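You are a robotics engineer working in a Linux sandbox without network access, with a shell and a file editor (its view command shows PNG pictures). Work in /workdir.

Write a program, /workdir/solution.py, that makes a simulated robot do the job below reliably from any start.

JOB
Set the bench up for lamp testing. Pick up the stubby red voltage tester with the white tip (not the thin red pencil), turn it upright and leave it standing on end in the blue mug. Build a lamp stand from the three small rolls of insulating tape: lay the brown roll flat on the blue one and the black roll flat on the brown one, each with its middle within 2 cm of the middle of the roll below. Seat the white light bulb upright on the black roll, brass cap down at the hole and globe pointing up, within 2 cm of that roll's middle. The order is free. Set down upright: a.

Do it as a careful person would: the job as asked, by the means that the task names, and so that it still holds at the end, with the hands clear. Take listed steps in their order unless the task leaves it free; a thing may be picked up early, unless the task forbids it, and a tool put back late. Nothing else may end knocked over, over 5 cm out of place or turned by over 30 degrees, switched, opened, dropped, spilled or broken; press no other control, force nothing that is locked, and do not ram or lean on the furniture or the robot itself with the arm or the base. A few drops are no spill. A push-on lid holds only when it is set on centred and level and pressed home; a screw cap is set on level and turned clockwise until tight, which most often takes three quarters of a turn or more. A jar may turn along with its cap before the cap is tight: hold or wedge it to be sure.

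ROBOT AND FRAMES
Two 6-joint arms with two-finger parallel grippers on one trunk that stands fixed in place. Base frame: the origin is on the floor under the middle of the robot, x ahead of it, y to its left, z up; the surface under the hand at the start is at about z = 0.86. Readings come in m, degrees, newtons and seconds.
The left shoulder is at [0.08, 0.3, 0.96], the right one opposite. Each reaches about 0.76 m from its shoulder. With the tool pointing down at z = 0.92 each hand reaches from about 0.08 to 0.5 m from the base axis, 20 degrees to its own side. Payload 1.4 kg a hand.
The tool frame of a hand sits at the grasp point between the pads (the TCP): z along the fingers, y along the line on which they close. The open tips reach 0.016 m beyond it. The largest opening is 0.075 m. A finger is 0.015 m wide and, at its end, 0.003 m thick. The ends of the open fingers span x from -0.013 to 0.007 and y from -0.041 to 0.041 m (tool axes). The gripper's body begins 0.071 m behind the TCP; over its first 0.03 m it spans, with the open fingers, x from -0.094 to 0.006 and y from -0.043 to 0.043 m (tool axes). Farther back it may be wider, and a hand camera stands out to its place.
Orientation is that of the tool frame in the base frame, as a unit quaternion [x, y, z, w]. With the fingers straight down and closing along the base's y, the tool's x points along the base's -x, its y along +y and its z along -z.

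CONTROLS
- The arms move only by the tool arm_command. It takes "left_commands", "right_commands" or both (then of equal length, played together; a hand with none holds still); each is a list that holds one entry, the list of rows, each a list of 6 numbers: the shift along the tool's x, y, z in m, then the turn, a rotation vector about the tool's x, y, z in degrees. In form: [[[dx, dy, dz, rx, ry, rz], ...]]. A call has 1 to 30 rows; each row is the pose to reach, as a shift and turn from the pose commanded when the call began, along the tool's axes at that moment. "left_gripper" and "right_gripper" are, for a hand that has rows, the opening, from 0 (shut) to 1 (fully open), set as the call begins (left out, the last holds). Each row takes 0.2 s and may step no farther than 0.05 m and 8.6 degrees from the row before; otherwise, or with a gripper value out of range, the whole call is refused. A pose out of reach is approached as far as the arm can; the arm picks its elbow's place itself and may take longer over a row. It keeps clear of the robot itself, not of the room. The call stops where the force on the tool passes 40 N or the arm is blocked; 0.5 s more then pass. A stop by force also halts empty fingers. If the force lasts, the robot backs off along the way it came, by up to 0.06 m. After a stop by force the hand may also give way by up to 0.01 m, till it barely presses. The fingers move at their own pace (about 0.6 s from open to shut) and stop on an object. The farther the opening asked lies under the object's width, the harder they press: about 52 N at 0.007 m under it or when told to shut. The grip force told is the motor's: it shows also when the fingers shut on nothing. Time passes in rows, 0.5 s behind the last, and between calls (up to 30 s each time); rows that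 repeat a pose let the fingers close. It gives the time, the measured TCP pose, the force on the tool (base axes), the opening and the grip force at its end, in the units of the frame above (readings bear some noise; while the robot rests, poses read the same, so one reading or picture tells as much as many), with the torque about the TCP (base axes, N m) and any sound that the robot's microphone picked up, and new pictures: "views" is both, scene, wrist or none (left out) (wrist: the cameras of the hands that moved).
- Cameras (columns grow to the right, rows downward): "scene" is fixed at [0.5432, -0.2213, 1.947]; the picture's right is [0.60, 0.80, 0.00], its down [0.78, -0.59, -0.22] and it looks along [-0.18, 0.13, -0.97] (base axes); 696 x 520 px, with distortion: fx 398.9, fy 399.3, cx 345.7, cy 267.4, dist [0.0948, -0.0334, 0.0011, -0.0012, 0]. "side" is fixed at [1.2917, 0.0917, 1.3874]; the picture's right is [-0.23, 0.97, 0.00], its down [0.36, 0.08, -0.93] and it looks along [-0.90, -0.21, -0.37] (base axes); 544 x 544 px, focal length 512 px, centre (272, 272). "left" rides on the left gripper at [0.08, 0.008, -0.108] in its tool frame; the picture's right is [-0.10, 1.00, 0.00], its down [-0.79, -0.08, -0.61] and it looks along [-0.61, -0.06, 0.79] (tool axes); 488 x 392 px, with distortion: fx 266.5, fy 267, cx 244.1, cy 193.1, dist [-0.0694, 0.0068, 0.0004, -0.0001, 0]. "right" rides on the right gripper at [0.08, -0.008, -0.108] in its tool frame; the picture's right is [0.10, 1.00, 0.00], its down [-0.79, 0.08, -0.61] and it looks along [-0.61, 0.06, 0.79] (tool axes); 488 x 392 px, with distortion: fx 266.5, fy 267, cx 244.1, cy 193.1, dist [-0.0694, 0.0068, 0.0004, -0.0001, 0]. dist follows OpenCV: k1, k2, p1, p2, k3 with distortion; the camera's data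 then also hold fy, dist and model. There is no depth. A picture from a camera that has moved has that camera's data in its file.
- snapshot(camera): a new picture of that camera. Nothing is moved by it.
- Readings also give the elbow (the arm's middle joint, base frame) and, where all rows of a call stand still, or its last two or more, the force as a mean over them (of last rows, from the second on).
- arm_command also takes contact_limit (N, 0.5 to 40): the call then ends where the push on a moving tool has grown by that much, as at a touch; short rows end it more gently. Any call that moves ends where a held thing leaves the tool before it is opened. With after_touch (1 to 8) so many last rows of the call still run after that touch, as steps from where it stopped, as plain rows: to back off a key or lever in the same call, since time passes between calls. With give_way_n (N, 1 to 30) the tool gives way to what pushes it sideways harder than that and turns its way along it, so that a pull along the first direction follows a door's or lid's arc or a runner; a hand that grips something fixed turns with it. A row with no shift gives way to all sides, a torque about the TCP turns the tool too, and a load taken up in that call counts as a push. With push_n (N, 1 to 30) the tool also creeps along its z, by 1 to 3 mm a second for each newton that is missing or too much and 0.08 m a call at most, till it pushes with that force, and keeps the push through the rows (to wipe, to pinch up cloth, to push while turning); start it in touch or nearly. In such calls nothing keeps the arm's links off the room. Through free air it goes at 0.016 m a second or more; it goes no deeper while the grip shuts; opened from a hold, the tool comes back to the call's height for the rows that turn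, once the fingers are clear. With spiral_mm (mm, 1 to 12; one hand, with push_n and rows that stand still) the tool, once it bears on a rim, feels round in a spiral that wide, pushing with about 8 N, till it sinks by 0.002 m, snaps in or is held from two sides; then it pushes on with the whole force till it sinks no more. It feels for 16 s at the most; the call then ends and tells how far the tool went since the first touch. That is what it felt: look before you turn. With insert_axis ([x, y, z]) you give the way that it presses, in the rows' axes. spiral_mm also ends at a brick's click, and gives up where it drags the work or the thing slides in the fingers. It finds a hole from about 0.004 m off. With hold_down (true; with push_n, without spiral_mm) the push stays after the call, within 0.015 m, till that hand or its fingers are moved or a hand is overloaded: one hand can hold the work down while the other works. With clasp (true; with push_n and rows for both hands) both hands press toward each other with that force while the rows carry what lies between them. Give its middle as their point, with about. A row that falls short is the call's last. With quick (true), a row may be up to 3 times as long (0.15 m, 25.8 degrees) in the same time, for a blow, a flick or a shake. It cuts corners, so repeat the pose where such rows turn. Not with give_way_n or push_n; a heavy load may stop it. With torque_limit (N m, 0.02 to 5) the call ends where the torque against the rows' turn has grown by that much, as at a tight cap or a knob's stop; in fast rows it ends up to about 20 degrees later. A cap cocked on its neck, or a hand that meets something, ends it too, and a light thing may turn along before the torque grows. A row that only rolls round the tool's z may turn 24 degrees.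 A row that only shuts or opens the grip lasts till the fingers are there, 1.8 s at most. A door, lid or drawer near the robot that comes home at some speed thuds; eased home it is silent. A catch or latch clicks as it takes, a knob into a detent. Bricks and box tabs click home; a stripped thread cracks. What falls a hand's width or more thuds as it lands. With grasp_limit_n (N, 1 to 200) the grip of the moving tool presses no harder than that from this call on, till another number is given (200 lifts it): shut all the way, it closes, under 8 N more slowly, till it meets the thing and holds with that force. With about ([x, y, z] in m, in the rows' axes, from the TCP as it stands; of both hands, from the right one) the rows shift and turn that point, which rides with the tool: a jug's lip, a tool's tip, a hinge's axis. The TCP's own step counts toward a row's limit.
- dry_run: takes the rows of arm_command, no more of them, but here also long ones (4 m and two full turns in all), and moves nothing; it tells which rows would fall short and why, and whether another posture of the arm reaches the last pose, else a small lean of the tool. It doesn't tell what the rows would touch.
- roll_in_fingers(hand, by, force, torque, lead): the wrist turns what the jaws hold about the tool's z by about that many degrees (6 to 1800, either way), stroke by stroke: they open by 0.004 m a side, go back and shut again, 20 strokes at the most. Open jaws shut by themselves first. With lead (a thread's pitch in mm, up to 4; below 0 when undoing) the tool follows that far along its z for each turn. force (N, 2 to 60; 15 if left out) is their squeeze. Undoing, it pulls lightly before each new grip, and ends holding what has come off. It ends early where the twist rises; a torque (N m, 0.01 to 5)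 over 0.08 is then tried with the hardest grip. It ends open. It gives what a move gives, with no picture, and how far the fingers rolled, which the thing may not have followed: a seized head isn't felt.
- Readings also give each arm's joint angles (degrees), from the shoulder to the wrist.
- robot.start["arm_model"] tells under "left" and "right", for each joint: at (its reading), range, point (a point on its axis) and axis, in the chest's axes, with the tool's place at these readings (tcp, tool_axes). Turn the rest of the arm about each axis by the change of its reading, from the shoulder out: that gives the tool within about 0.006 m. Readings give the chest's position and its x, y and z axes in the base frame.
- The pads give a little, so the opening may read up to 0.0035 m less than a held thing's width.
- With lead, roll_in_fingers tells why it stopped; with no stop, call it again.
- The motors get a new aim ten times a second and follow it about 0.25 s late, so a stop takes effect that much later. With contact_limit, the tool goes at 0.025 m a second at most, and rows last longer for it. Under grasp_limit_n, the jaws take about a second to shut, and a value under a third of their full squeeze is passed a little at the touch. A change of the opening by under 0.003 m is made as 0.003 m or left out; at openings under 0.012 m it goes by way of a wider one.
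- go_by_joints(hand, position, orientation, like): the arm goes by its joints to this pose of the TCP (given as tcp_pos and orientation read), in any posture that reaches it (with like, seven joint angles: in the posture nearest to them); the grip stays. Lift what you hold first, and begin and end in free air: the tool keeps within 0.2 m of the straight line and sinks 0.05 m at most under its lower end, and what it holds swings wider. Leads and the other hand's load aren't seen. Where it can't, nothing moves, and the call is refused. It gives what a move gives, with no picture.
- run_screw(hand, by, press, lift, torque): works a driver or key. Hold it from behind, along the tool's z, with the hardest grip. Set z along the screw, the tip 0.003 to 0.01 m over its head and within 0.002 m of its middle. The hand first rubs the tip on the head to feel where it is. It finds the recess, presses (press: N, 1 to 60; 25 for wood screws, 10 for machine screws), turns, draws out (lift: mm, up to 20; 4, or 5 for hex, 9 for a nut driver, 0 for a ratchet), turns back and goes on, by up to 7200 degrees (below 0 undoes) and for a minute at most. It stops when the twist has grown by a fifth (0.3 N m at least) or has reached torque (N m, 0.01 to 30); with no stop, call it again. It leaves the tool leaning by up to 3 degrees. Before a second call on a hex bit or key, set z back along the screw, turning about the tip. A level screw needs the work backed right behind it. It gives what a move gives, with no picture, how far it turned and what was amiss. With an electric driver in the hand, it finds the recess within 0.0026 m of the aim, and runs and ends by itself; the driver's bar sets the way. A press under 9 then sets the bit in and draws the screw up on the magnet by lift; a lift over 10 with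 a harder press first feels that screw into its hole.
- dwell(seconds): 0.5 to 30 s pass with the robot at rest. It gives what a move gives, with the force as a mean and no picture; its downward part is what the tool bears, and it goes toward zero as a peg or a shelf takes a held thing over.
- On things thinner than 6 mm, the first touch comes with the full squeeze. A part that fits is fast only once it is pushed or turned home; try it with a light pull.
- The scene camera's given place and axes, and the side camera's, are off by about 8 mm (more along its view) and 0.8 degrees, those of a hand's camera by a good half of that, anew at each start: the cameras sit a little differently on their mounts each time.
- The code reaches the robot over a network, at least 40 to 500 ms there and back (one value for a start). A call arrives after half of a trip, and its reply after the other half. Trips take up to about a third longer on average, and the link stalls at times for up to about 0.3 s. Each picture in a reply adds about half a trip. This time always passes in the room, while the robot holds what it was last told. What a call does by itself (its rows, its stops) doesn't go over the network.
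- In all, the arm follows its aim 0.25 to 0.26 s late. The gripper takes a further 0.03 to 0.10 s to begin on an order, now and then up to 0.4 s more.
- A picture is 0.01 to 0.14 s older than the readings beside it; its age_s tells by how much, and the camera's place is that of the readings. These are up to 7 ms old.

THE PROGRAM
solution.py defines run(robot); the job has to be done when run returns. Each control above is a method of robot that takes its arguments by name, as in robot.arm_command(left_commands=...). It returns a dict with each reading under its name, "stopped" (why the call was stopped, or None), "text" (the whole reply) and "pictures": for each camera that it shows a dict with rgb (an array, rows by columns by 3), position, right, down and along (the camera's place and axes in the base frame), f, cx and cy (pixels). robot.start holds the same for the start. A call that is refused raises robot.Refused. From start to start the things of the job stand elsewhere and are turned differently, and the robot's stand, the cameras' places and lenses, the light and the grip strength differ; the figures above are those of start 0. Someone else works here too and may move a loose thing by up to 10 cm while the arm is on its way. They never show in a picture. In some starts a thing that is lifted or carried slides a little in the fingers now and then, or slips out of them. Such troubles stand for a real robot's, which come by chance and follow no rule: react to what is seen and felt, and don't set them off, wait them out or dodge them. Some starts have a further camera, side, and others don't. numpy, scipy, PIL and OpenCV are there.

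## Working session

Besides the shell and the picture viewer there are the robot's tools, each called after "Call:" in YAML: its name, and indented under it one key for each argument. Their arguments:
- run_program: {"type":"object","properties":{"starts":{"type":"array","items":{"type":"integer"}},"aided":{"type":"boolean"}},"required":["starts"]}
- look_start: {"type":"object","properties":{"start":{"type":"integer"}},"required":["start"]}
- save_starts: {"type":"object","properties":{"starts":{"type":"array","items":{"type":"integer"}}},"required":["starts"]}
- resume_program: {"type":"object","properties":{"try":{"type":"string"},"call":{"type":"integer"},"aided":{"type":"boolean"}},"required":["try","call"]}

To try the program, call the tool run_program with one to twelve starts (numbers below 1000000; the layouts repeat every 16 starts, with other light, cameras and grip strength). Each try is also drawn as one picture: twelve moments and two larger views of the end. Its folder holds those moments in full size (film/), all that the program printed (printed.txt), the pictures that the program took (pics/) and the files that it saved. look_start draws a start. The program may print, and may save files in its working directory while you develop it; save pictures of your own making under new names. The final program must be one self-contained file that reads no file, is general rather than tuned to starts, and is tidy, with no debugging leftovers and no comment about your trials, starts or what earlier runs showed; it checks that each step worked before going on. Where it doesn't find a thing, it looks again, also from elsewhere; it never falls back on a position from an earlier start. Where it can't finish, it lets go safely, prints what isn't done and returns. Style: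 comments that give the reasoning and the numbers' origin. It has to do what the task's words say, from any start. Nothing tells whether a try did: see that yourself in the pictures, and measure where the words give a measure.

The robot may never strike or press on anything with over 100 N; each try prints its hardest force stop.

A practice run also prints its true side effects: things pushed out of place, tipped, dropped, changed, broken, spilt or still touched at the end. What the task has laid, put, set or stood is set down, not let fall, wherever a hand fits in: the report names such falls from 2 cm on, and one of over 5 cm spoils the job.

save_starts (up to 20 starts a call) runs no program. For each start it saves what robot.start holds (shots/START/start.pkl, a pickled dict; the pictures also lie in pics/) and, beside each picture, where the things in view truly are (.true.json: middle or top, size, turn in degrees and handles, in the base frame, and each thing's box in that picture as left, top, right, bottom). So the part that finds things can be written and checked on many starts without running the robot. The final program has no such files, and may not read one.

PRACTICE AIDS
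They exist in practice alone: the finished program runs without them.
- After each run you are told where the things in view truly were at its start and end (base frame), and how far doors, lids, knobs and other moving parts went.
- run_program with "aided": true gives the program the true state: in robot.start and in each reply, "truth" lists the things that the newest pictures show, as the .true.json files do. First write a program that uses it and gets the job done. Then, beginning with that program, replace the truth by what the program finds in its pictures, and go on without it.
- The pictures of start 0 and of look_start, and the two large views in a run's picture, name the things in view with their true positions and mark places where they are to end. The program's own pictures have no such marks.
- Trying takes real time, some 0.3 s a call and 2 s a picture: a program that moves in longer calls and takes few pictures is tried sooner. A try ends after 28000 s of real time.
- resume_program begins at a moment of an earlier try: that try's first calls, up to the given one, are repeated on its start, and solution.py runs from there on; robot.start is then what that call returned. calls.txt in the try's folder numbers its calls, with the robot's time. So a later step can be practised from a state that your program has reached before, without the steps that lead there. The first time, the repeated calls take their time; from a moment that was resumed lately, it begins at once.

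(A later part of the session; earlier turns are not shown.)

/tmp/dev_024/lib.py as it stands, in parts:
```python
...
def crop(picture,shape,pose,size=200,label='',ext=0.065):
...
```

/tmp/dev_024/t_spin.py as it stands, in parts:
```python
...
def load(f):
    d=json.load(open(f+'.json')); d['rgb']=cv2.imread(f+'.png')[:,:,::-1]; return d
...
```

View /workdir/runs/025_start3323/film.png

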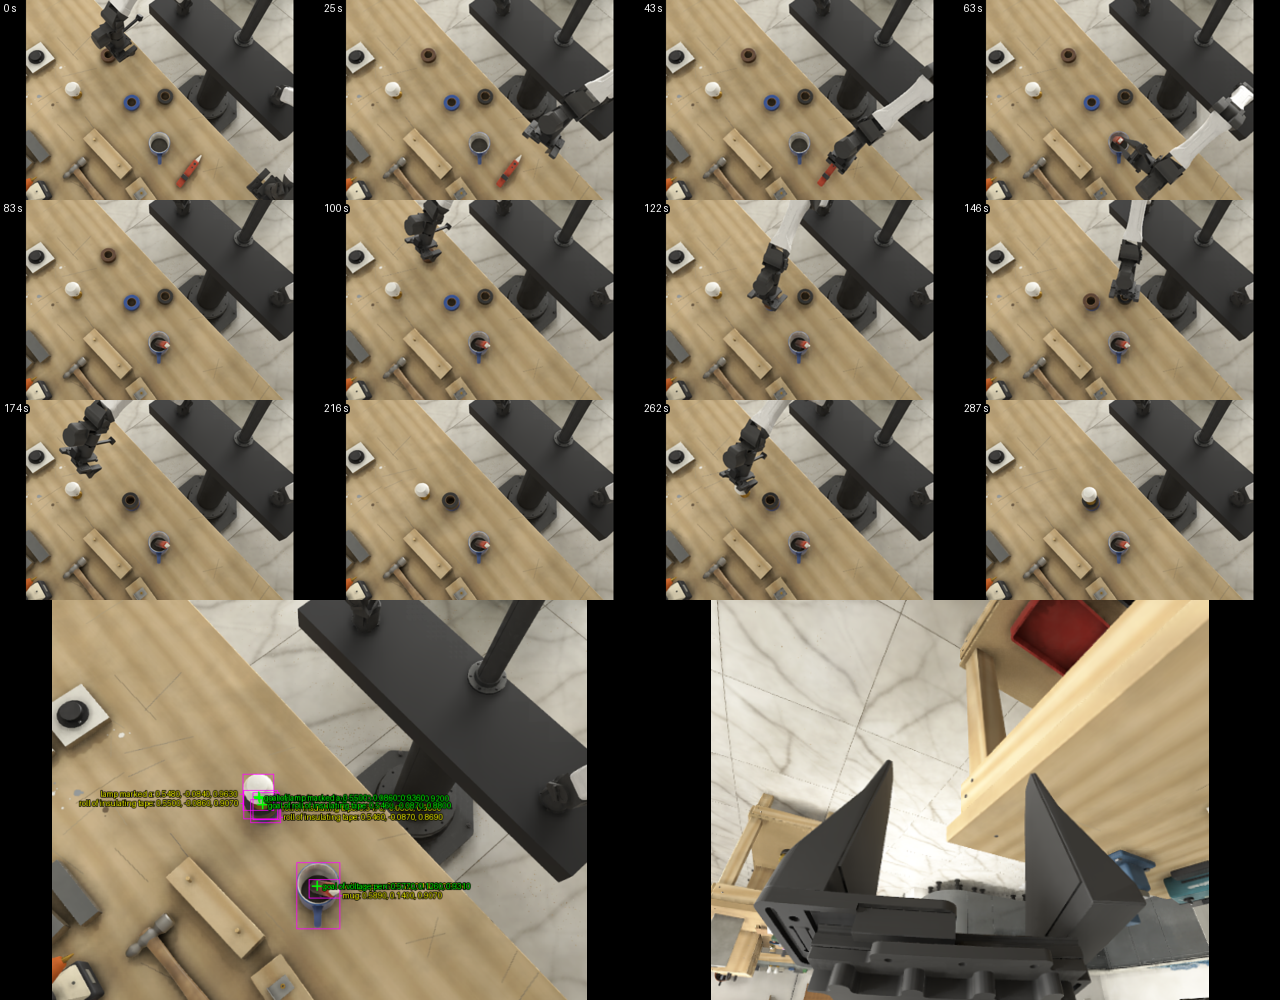

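Call:
run_program:
  starts: [3408,3425,3442,3459]

```text
start 3408: the program ran to its end; ended at 379 s after 169 calls; force stops 0; side effects: none; picture: runs/026_start3408/film.png
truly, at the start (base frame, m): voltage pen middle [0.495, 0.206, 0.87], turned -32.0 degrees; mug middle [0.541, 0.058, 0.907], turned -49.0 degrees; roll of insulating tape middle [0.532, -0.203, 0.869], turned -6.0 degrees; roll of insulating tape middle [0.57, -0.078, 0.869], turned 121.0 degrees; roll of insulating tape middle [0.435, -0.219, 0.869], turned -99.0 degrees; lamp marked a middle [0.7, -0.334, 0.906], turned -115.0 degrees; voltage pen power switch middle [0.465, 0.225, 0.884], turned to -7.0 degrees (shut -7.0, open 7.0); right rail screw middle [0.791, 0.22, 0.903], slid to 0.0 (shut 0.0, open 0.016); carcass rail middle [0.8, 0.3, 0.878], turned -93.0 degrees; right rail bracket middle [0.804, 0.22, 0.903], turned to -0.0 degrees (shut 0.0, open 90.0); left rail bracket middle [0.812, 0.379, 0.903], turned to -0.0 degrees (shut 0.0, open 90.0); front leg plate middle [0.78, -0.52, 0.877], turned -90.0 degrees; left dowel middle [0.794, 0.09, 0.906], slid to 0.0 (shut 0.0, open 0.012)
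truly, at the end (base frame, m): voltage pen middle [0.512, 0.076, 0.941], turned 160.0 degrees; mug middle [0.541, 0.058, 0.907], turned -49.0 degrees; roll of insulating tape middle [0.574, -0.075, 0.888], turned 4.0 degrees; roll of insulating tape middle [0.57, -0.078, 0.869], turned 121.0 degrees; roll of insulating tape middle [0.576, -0.072, 0.907], turned -89.0 degrees; lamp marked a middle [0.577, -0.071, 0.963], turned -95.0 degrees
truly, parts that move: voltage pen power switch turns from -7 (shut) to 7 (open) degrees: -7 at the start, -7 to -7 on the way, -7 at the end; right rail screw slides from 0 (shut) to 16 (open) mm: 0 at the start, 0 to 0 on the way, 0 at the end; right rail bracket turns from 0 (shut) to 90 (open) degrees: -0 at the start, -0 to -0 on the way, -0 at the end; left rail bracket turns from 0 (shut) to 90 (open) degrees: -0 at the start, -0 to -0 on the way, -0 at the end; left dowel slides from 0 (shut) to 12 (open) mm: 0 at the start, 0 to 0 on the way, 0 at the end; right dowel slides from 0 (shut) to 12 (open) mm: 0 at the start, 0 to 0 on the way, 0 at the end; left rail screw slides from 0 (shut) to 16 (open) mm: 0 at the start, 0 to 0 on the way, 0 at the end
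While trying to stand the voltage tester in the mug: the tester has moved.
The bench is set up for lamp testing.

start 3425: the program ran to its end; ended at 258 s after 148 calls; force stops 0; side effects: none; picture: runs/026_start3425/film.png
truly, at the start (base frame, m): voltage pen middle [0.486, 0.214, 0.87], turned 23.0 degrees; mug middle [0.607, 0.072, 0.907], turned 2.0 degrees; roll of insulating tape middle [0.551, -0.267, 0.869], turned 6.0 degrees; roll of insulating tape middle [0.581, -0.045, 0.869], turned -75.0 degrees; roll of insulating tape middle [0.438, -0.013, 0.869], turned -34.0 degrees; lamp marked a middle [0.723, -0.22, 0.906], turned -33.0 degrees; voltage pen power switch middle [0.454, 0.2, 0.884], turned to -7.0 degrees (shut -7.0, open 7.0); right rail screw middle [0.791, 0.22, 0.903], slid to 0.0 (shut 0.0, open 0.016); carcass rail middle [0.8, 0.3, 0.878], turned -93.0 degrees; right rail bracket middle [0.804, 0.22, 0.903], turned to -0.0 degrees (shut 0.0, open 90.0); front leg plate middle [0.78, -0.52, 0.877], turned -90.0 degrees
truly, at the end (base frame, m): voltage pen middle [0.574, 0.076, 0.94], turned 158.0 degrees; mug middle [0.607, 0.072, 0.907], turned 3.0 degrees; roll of insulating tape middle [0.582, -0.044, 0.888], turned 62.0 degrees; roll of insulating tape middle [0.581, -0.045, 0.869], turned -75.0 degrees; roll of insulating tape middle [0.585, -0.043, 0.907], turned -3.0 degrees; lamp marked a middle [0.593, -0.046, 0.963], turned -15.0 degrees
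truly, parts that move: voltage pen power switch turns from -7 (shut) to 7 (open) degrees: -7 at the start, -7 to -7 on the way, -7 at the end; right rail screw slides from 0 (shut) to 16 (open) mm: 0 at the start, 0 to 0 on the way, 0 at the end; right rail bracket turns from 0 (shut) to 90 (open) degrees: -0 at the start, -0 to -0 on the way, -0 at the end; left dowel slides from 0 (shut) to 12 (open) mm: 0 at the start, 0 to 0 on the way, 0 at the end; right dowel slides from 0 (shut) to 12 (open) mm: 0 at the start, 0 to 0 on the way, 0 at the end; left rail screw slides from 0 (shut) to 16 (open) mm: 0 at the start, 0 to 0 on the way, 0 at the end; left rail bracket turns from 0 (shut) to 90 (open) degrees: -0 at the start, -0 to -0 on the way, -0 at the end
While trying to lay the black roll on the brown one: the black roll has moved.
The bench is set up for lamp testing.

start 3442: the program ran to its end; ended at 411 s after 184 calls; force stops 0; side effects: none; picture: runs/026_start3442/film.png
truly, at the start (base frame, m): voltage pen middle [0.654, 0.32, 0.87], turned 105.0 degrees; mug middle [0.566, 0.107, 0.907], turned 153.0 degrees; roll of insulating tape middle [0.594, -0.223, 0.869], turned -50.0 degrees; roll of insulating tape middle [0.62, -0.027, 0.869], turned -26.0 degrees; roll of insulating tape middle [0.481, -0.144, 0.869], turned -8.0 degrees; lamp marked a middle [0.772, -0.28, 0.906], turned -3.0 degrees; voltage pen power switch middle [0.663, 0.286, 0.884], turned to -7.0 degrees (shut -7.0, open 7.0); right rail screw middle [0.841, 0.27, 0.903], slid to 0.0 (shut 0.0, open 0.016)
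truly, at the end (base frame, m): voltage pen middle [0.585, 0.104, 0.942], turned 130.0 degrees; mug middle [0.566, 0.107, 0.907], turned 153.0 degrees; roll of insulating tape middle [0.625, -0.024, 0.888], turned -40.0 degrees; roll of insulating tape middle [0.62, -0.027, 0.869], turned -26.0 degrees; roll of insulating tape middle [0.629, -0.022, 0.907], turned 22.0 degrees; lamp marked a middle [0.628, -0.023, 0.963], turned 27.0 degrees
truly, parts that move: voltage pen power switch turns from -7 (shut) to 7 (open) degrees: -7 at the start, -7 to -7 on the way, -7 at the end; right rail screw slides from 0 (shut) to 16 (open) mm: 0 at the start, 0 to 0 on the way, 0 at the end; left rail screw slides from 0 (shut) to 16 (open) mm: 0 at the start, 0 to 0 on the way, 0 at the end; left rail bracket turns from 0 (shut) to 90 (open) degrees: -0 at the start, -0 to -0 on the way, -0 at the end; right rail bracket turns from 0 (shut) to 90 (open) degrees: -0 at the start, -0 to -0 on the way, -0 at the end; left dowel slides from 0 (shut) to 12 (open) mm: 0 at the start, 0 to 0 on the way, 0 at the end; right dowel slides from 0 (shut) to 12 (open) mm: 0 at the start, 0 to 0 on the way, 0 at the end
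While trying to stand the voltage tester in the mug: the tester cannot be set down as it is held.
The bench is set up for lamp testing.

start 3459: the program ran to its end; ended at 341 s after 170 calls; force stops 0; side effects: none; picture: runs/026_start3459/film.png
truly, at the start (base frame, m): voltage pen middle [0.548, 0.223, 0.87], turned -12.0 degrees; mug middle [0.713, -0.052, 0.907], turned -105.0 degrees; roll of insulating tape middle [0.567, -0.383, 0.869], turned -125.0 degrees; roll of insulating tape middle [0.59, -0.186, 0.869], turned -82.0 degrees; roll of insulating tape middle [0.487, -0.05, 0.869], turned -131.0 degrees; lamp marked a middle [0.706, -0.37, 0.906], turned -133.0 degrees; voltage pen power switch middle [0.513, 0.23, 0.884], turned to -7.0 degrees (shut -7.0, open 7.0)
truly, at the end (base frame, m): voltage pen middle [0.713, -0.034, 0.942], turned -155.0 degrees; mug middle [0.713, -0.052, 0.907], turned -105.0 degrees; roll of insulating tape middle [0.594, -0.186, 0.888], turned -103.0 degrees; roll of insulating tape middle [0.59, -0.186, 0.869], turned -82.0 degrees; roll of insulating tape middle [0.598, -0.184, 0.907], turned -151.0 degrees; lamp marked a middle [0.599, -0.182, 0.963], turned -102.0 degrees
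truly, parts that move: voltage pen power switch turns from -7 (shut) to 7 (open) degrees: -7 at the start, -7 to -7 on the way, -7 at the end; right rail screw slides from 0 (shut) to 16 (open) mm: 0 at the start, 0 to 0 on the way, 0 at the end; right rail bracket turns from 0 (shut) to 90 (open) degrees: -0 at the start, -0 to -0 on the way, -0 at the end; left rail bracket turns from 0 (shut) to 90 (open) degrees: -0 at the start, -0 to -0 on the way, -0 at the end; left dowel slides from 0 (shut) to 12 (open) mm: 0 at the start, 0 to 0 on the way, 0 at the end; right dowel slides from 0 (shut) to 12 (open) mm: 0 at the start, 0 to 0 on the way, 0 at the end; left rail screw slides from 0 (shut) to 16 (open) mm: 0 at the start, 0 to 0 on the way, 0 at the end; hot glue gun trigger slides from 0 (shut) to 8 (open) mm: -0 at the start, -0 to -0 on the way, -0 at the end
While trying to seat the bulb on the black roll: the bulb has moved.
The bench is set up for lamp testing.
```

```bash
cd /workdir; ls runs/025_start3323 runs/025_start3323/film; ls runs/025_start3323/pics | tail -8; cat runs/025_start3323/printed.txt; cmp solution.py runs/025_start3204/solution.py && cmp solution.py runs/026_start3459/solution.py && echo same; cp solution.py /tmp/final_026.py
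```

```text
runs/025_start3323:
calls.txt
film
film.png
pics
printed.txt
solution.py

runs/025_start3323/film:
00_0s.png
01_25s.png
02_43s.png
03_63s.png
04_83s.png
05_100s.png
06_122s.png
07_146s.png
08_174s.png
09_216s.png
10_262s.png
11_287s.png
188_right.json
188_right.png
191_right.json
191_right.png
199_right.json
199_right.png
201_scene.json
201_scene.png
While trying to seat the bulb on the black roll: the bulb slipped out of the fingers.
The bench is set up for lamp testing.
same
```

```bash
cd /workdir; cat > dev/t_sheet.py <<'E'
import glob, json, sys, os
import numpy as np, cv2
from PIL import Image, ImageDraw
runs = sorted(sum([glob.glob(f'runs/{n}_start*') for n in sys.argv[1:]], []))
tiles=[]
for r in runs:
    sc = sorted(glob.glob(r+'/pics/*_scene.png'))[-1]
    wr = sorted([p for p in glob.glob(r+'/pics/*.png') if 'right' in p or 'left' in p], key=os.path.basename)[-1]
    d = json.load(open(sc[:-4]+'.json'))
    R = np.array([d['right'], d['down'], d['along']]).T
    c = (np.array([0.58,-0.06,0.9]) - np.array(d['position'])) @ R
    u, v = d['cx']+d['f']*c[0]/c[2], d['cy']+d['f']*c[1]/c[2]
    a = Image.open(sc).convert('RGB').crop((int(u-105), int(v-105), int(u+105), int(v+105))).resize((240,240), Image.LANCZOS)
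    b = Image.open(wr).convert('RGB').crop((94,0,394,300)).resize((240,240), Image.LANCZOS)
    t = Image.new('RGB',(480,240)); t.paste(a,(0,0)); t.paste(b,(240,0))
    ImageDraw.Draw(t).text((3,3), r.split('start')[1], fill=(255,255,0))
    tiles.append(t)
n=4
W=Image.new('RGB',(480*n,240*((len(tiles)+n-1)//n)))
for i,t in enumerate(tiles): W.paste(t,(480*(i%n),240*(i//n)))
W.save('v/final_sheet.png')
E
python dev/t_sheet.py 025 026
```

```text
(no output)
```

View /workdir/v/final_sheet.png

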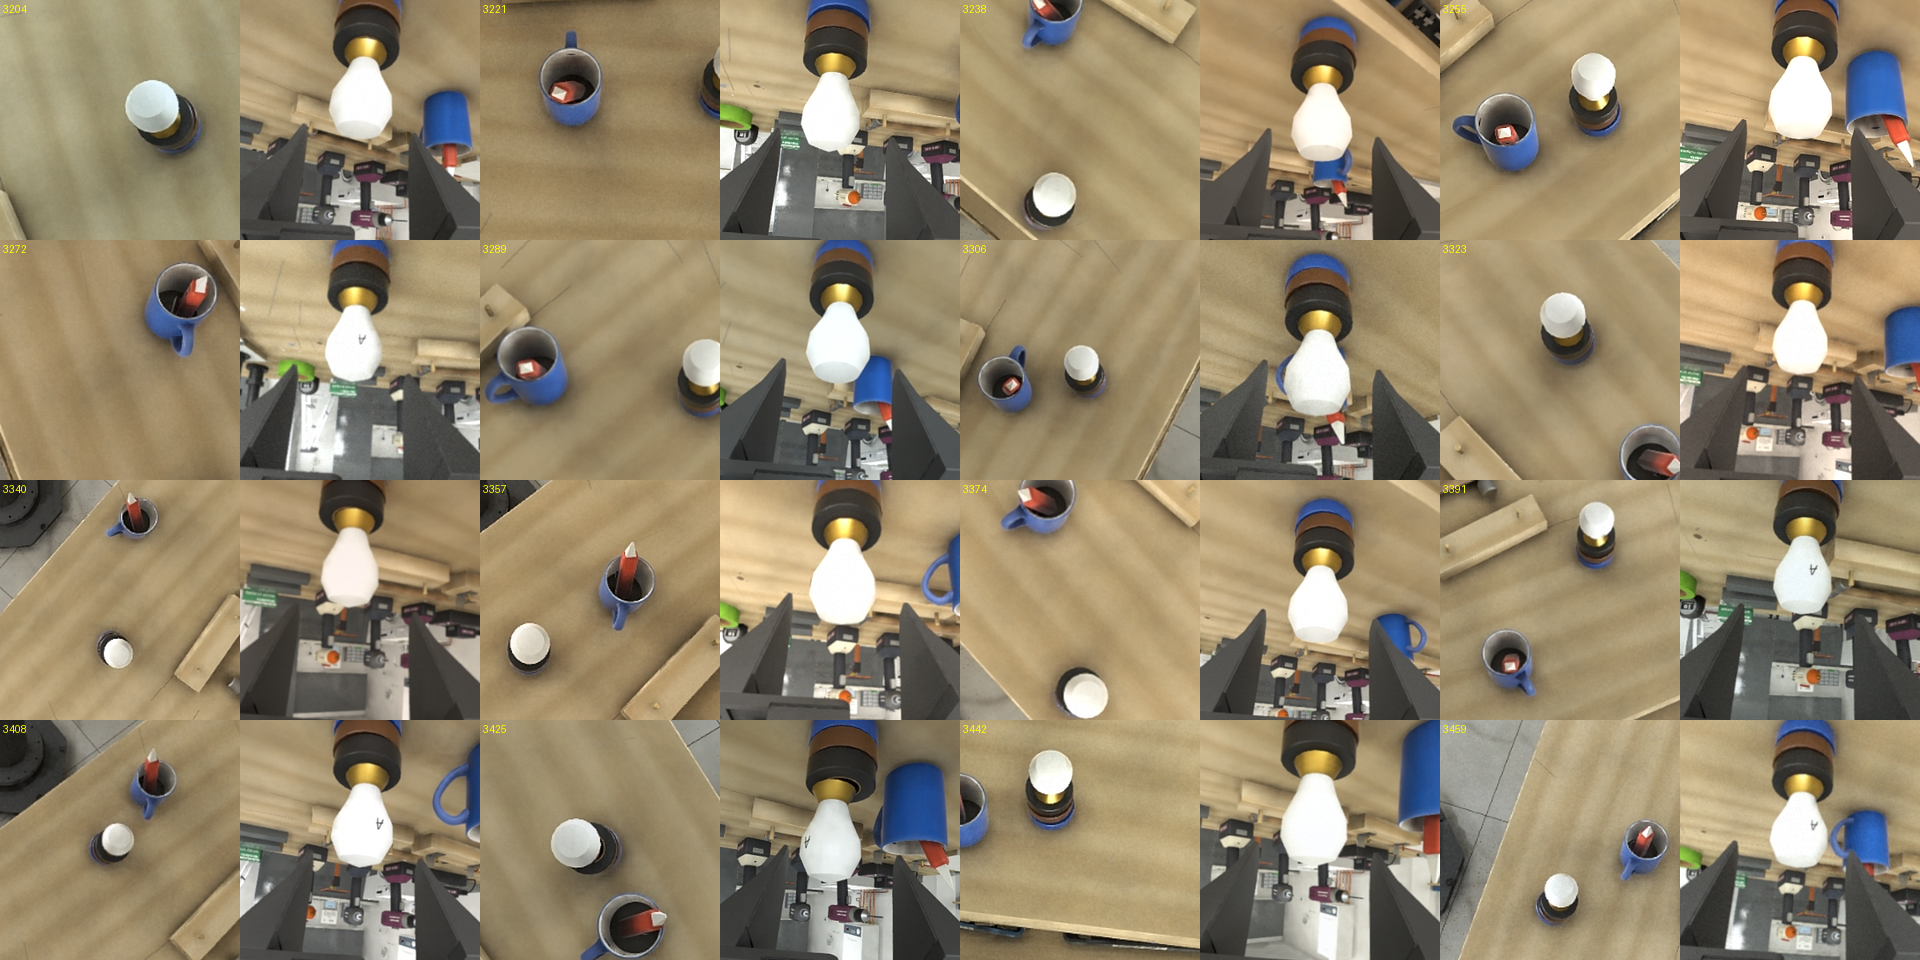

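```bash
cd /workdir; cat > dev/t_scenes.py <<'E'
import glob, json, sys, os
import numpy as np
from PIL import Image, ImageDraw
rows=[]
for r in sys.argv[1:]:
    ps = sorted(glob.glob(r+'/pics/*_scene.png'))
    print(r, [os.path.basename(p)[:3] for p in ps])
E
python dev/t_scenes.py runs/025_start3204 runs/025_start3238 runs/026_start3408 runs/026_start3425 runs/026_start3459 runs/026_start3442; grep -n -i "left the tool\|stopp" runs/025_start*/calls.txt runs/026_start*/calls.txt | cut -c1-220 | head; sed -n 1,75p runs/026_start3442/calls.txt | cut -c1-130
```

```text
runs/025_start3204 ['000', '007', '010', '034', '042', '046', '064', '073', '086', '089', '096', '098', '112', '130', '147', '163', '180', '197']
runs/025_start3238 ['000', '007', '010', '033', '046', '064', '071', '087', '091', '103', '107', '120', '137', '152', '171', '190', '205']
runs/026_start3408 ['000', '007', '010', '018', '021', '050', '062', '082', '089', '101', '103', '117', '132', '146', '161', '176', '194']
runs/026_start3425 ['000', '007', '010', '032', '041', '055', '058', '076', '092', '105', '107', '120', '137', '158', '164', '174']
runs/026_start3459 ['000', '007', '010', '029', '041', '063', '071', '087', '089', '108', '124', '138', '155', '165', '167', '184', '199']
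runs/026_start3442 ['000', '007', '010', '032', '041', '053', '057', '083', '090', '106', '108', '124', '140', '155', '170', '193', '199', '212']
1 5.2 s arm_command
2 6.4 s arm_command
3 11.9 s arm_command
4 13.1 s arm_command
5 13.9 s snapshot
6 32.7 s arm_command
7 33.1 s snapshot
8 34.7 s arm_command
9 43.6 s arm_command
10 44.9 s arm_command
11 46.1 s arm_command
12 47.8 s arm_command
13 49.0 s arm_command
14 51.2 s arm_command
15 52.4 s arm_command
16 54.5 s arm_command
17 55.9 s arm_command
18 57.3 s arm_command
19 58.6 s arm_command
20 59.8 s arm_command
21 62.3 s arm_command
22 64.3 s arm_command
23 65.4 s arm_command
24 66.2 s snapshot
25 73.8 s arm_command
26 75.3 s arm_command
27 76.5 s arm_command
28 80.0 s arm_command
29 81.4 s arm_command
30 82.5 s arm_command
31 83.3 s snapshot
32 85.2 s arm_command
33 92.3 s arm_command
34 94.3 s arm_command
35 95.8 s arm_command
36 97.8 s arm_command
37 99.5 s arm_command
38 101.9 s arm_command
39 108.9 s arm_command
40 109.3 s snapshot
41 118.3 s arm_command
42 124.2 s arm_command
43 124.7 s snapshot
44 126.2 s arm_command
45 142.7 s arm_command
46 144.1 s arm_command
47 145.7 s arm_command
48 147.1 s arm_command
49 148.5 s arm_command
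50 149.8 s arm_command
51 150.9 s arm_command
52 153.1 s arm_command
53 155.0 s arm_command
54 156.6 s arm_command
55 157.8 s arm_command
56 159.9 s arm_command
57 161.2 s arm_command
58 162.6 s arm_command
59 163.8 s arm_command
60 165.4 s arm_command
61 166.6 s arm_command
62 168.9 s arm_command
63 170.7 s arm_command
64 171.8 s arm_command
65 172.5 s snapshot
66 180.1 s arm_command
67 181.3 s arm_command
68 185.0 s arm_command
69 186.3 s arm_command
70 187.5 s arm_command
71 188.2 s snapshot
72 189.9 s arm_command
73 193.9 s arm_command
74 195.3 s arm_command
75 196.4 s arm_command
```

View /workdir/runs/026_start3442/film.png

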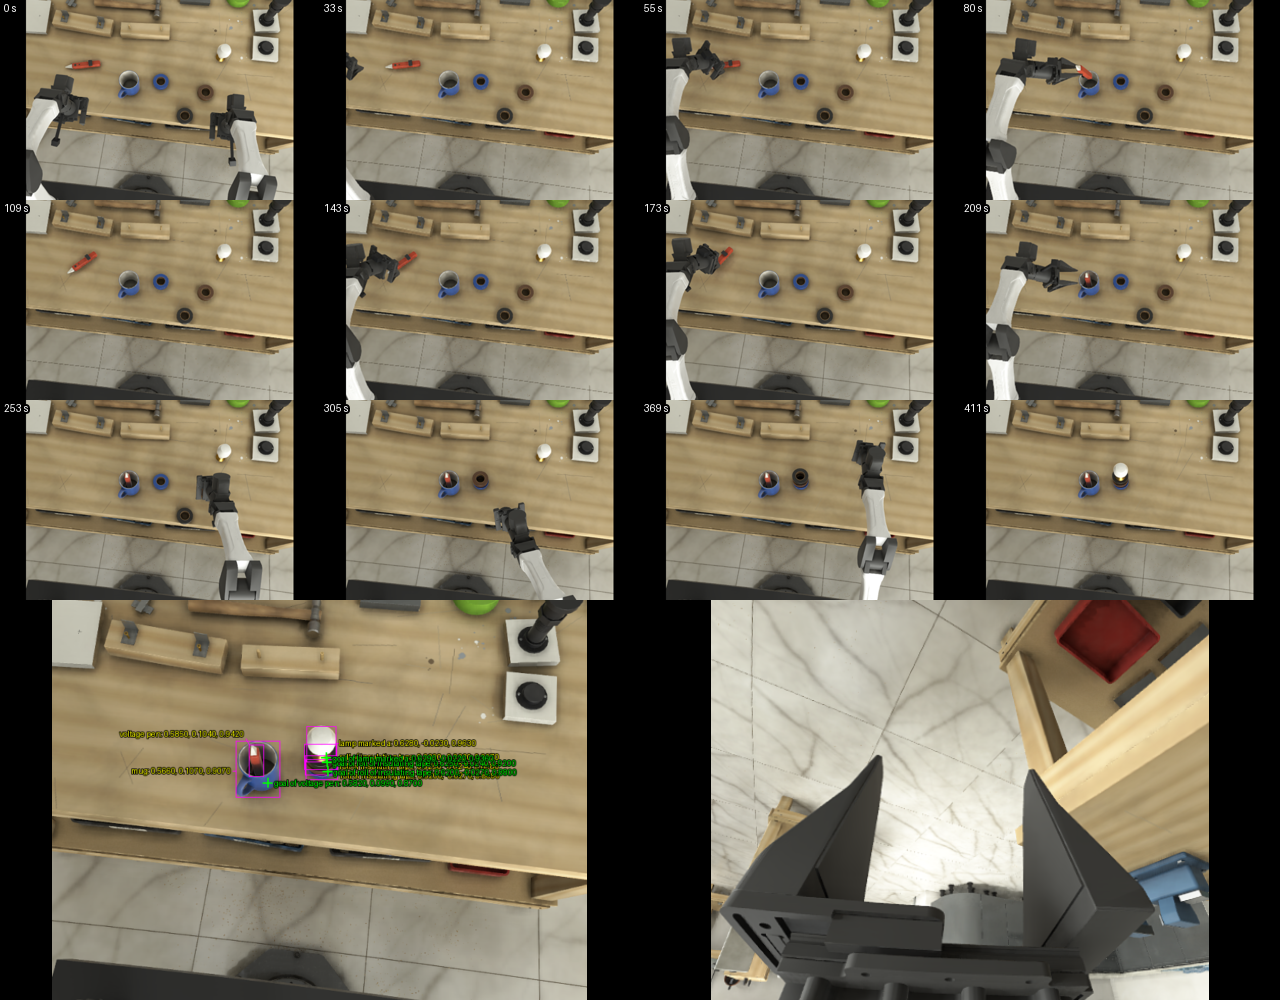

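```bash
cd /workdir; cat > dev/t_moved.py <<'E'
import glob, os
from PIL import Image, ImageDraw
cases=[('025_start3204',89,96),('025_start3238',91,103),('026_start3408',10,18),('026_start3425',107,120),('026_start3459',155,165)]
rows=[]
for r,a,b in cases:
    ps=sorted(glob.glob(f'runs/{r}/pics/*.png'))
    print(r,[os.path.basename(p)[:-4] for p in ps if a-20<=int(os.path.basename(p)[:3])<=b+3])
E
python dev/t_moved.py; ls runs/026_start3425/pics/*.png | xargs -n1 basename | tr '\n' ' '
```

```text
025_start3204 ['072_right', '073_scene', '076_right', '086_scene', '089_scene', '090_right', '093_right', '096_scene', '098_scene', '099_right']
025_start3238 ['071_scene', '076_left', '087_scene', '091_scene', '092_right', '095_right', '103_scene']
026_start3408 ['000_left', '000_right', '000_scene', '000_side', '003_right', '006_left', '007_scene', '010_scene', '011_left', '015_left', '018_scene', '021_scene']
026_start3425 ['089_right', '092_scene', '093_right', '097_right', '105_scene', '107_scene', '108_right', '111_right', '113_right', '116_right', '119_right', '120_scene', '122_right']
026_start3459 ['137_right', '138_scene', '140_right', '145_right', '152_right', '155_scene', '156_right', '159_right', '165_scene', '167_scene', '168_right']
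000_left.png 000_right.png 000_scene.png 000_side.png 002_right.png 006_left.png 007_scene.png 010_scene.png 011_left.png 015_left.png 019_left.png 021_left.png 027_left.png 031_left.png 032_scene.png 034_left.png 040_left.png 041_scene.png 044_left.png 055_scene.png 058_scene.png 059_right.png 062_right.png 065_right.png 067_right.png 071_right.png 074_right.png 076_scene.png 078_right.png 082_right.png 089_right.png 092_scene.png 093_right.png 097_right.png 105_scene.png 107_scene.png 108_right.png 111_right.png 113_right.png 116_right.png 119_right.png 120_scene.png 122_right.png 127_right.png 134_right.png 137_scene.png 138_right.png 141_right.png 144_right.png 146_right.png 150_right.png 153_right.png 156_right.png 158_scene.png 160_right.png 163_right.png 164_scene.png 170_right.png 174_scene.png 
```

```bash
cd /workdir; cat > dev/t_moved.py <<'E'
import glob, os
from PIL import Image, ImageDraw
cases=[('025_start3204',['089_scene','090_right','093_right','098_scene']),
('025_start3238',['091_scene','092_right','095_right','107_scene']),
('026_start3408',['010_scene','011_left','015_left','021_scene']),
('026_start3425',['092_scene','093_right','097_right','107_scene']),
('026_start3459',['155_scene','156_right','159_right','167_scene'])]
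W=Image.new('RGB',(4*400,5*300))
for j,(r,ns) in enumerate(cases):
    for i,n in enumerate(ns):
        t=Image.open(f'runs/{r}/pics/{n}.png').convert('RGB').resize((400,300),Image.LANCZOS)
        ImageDraw.Draw(t).text((3,3),r[9:]+' '+n,fill=(255,255,0))
        W.paste(t,(400*i,300*j))
W.save('v/moved_sheet.png')
E
python dev/t_moved.py
```

```text
(no output)
```

View /workdir/v/moved_sheet.png

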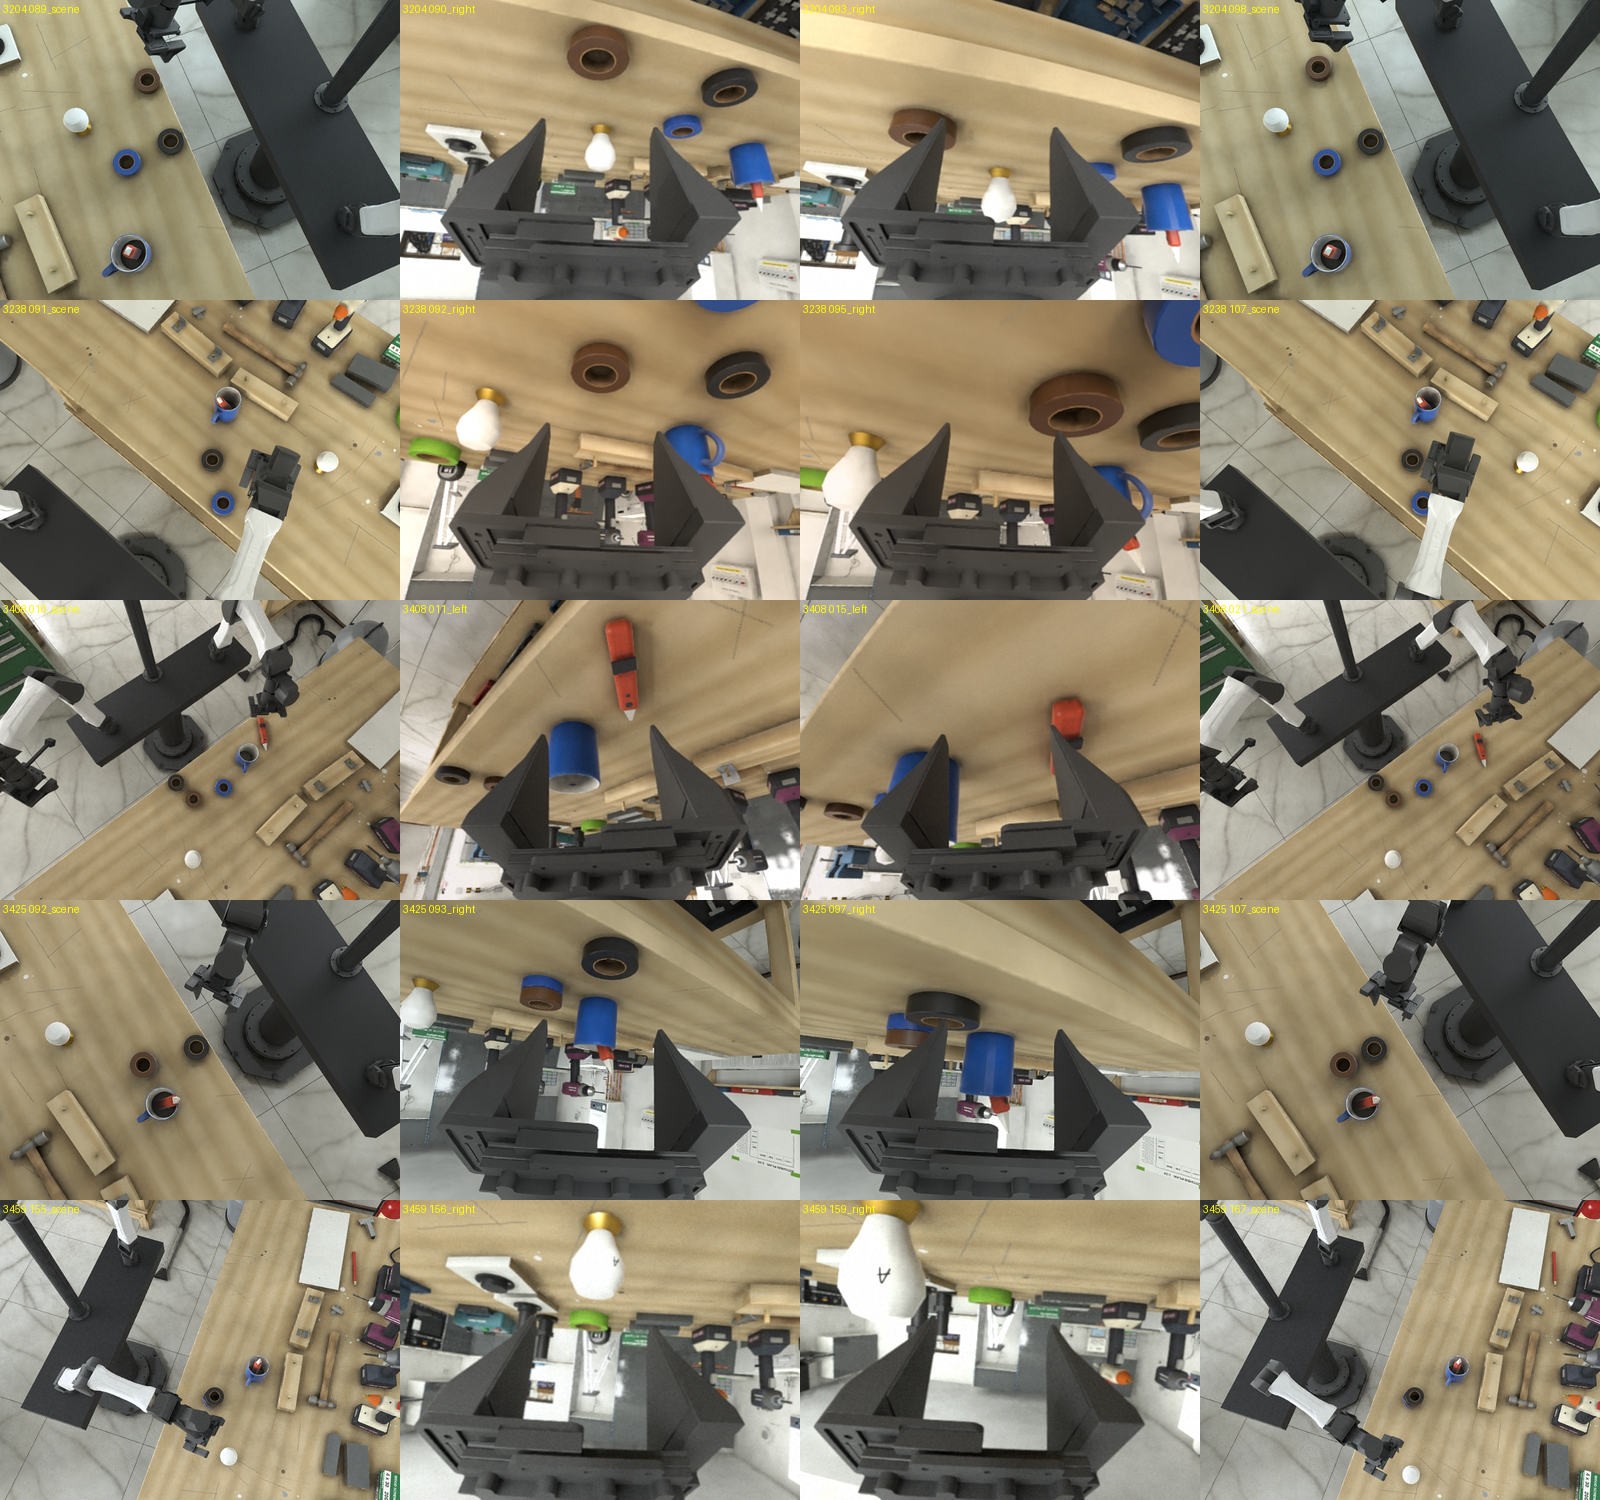

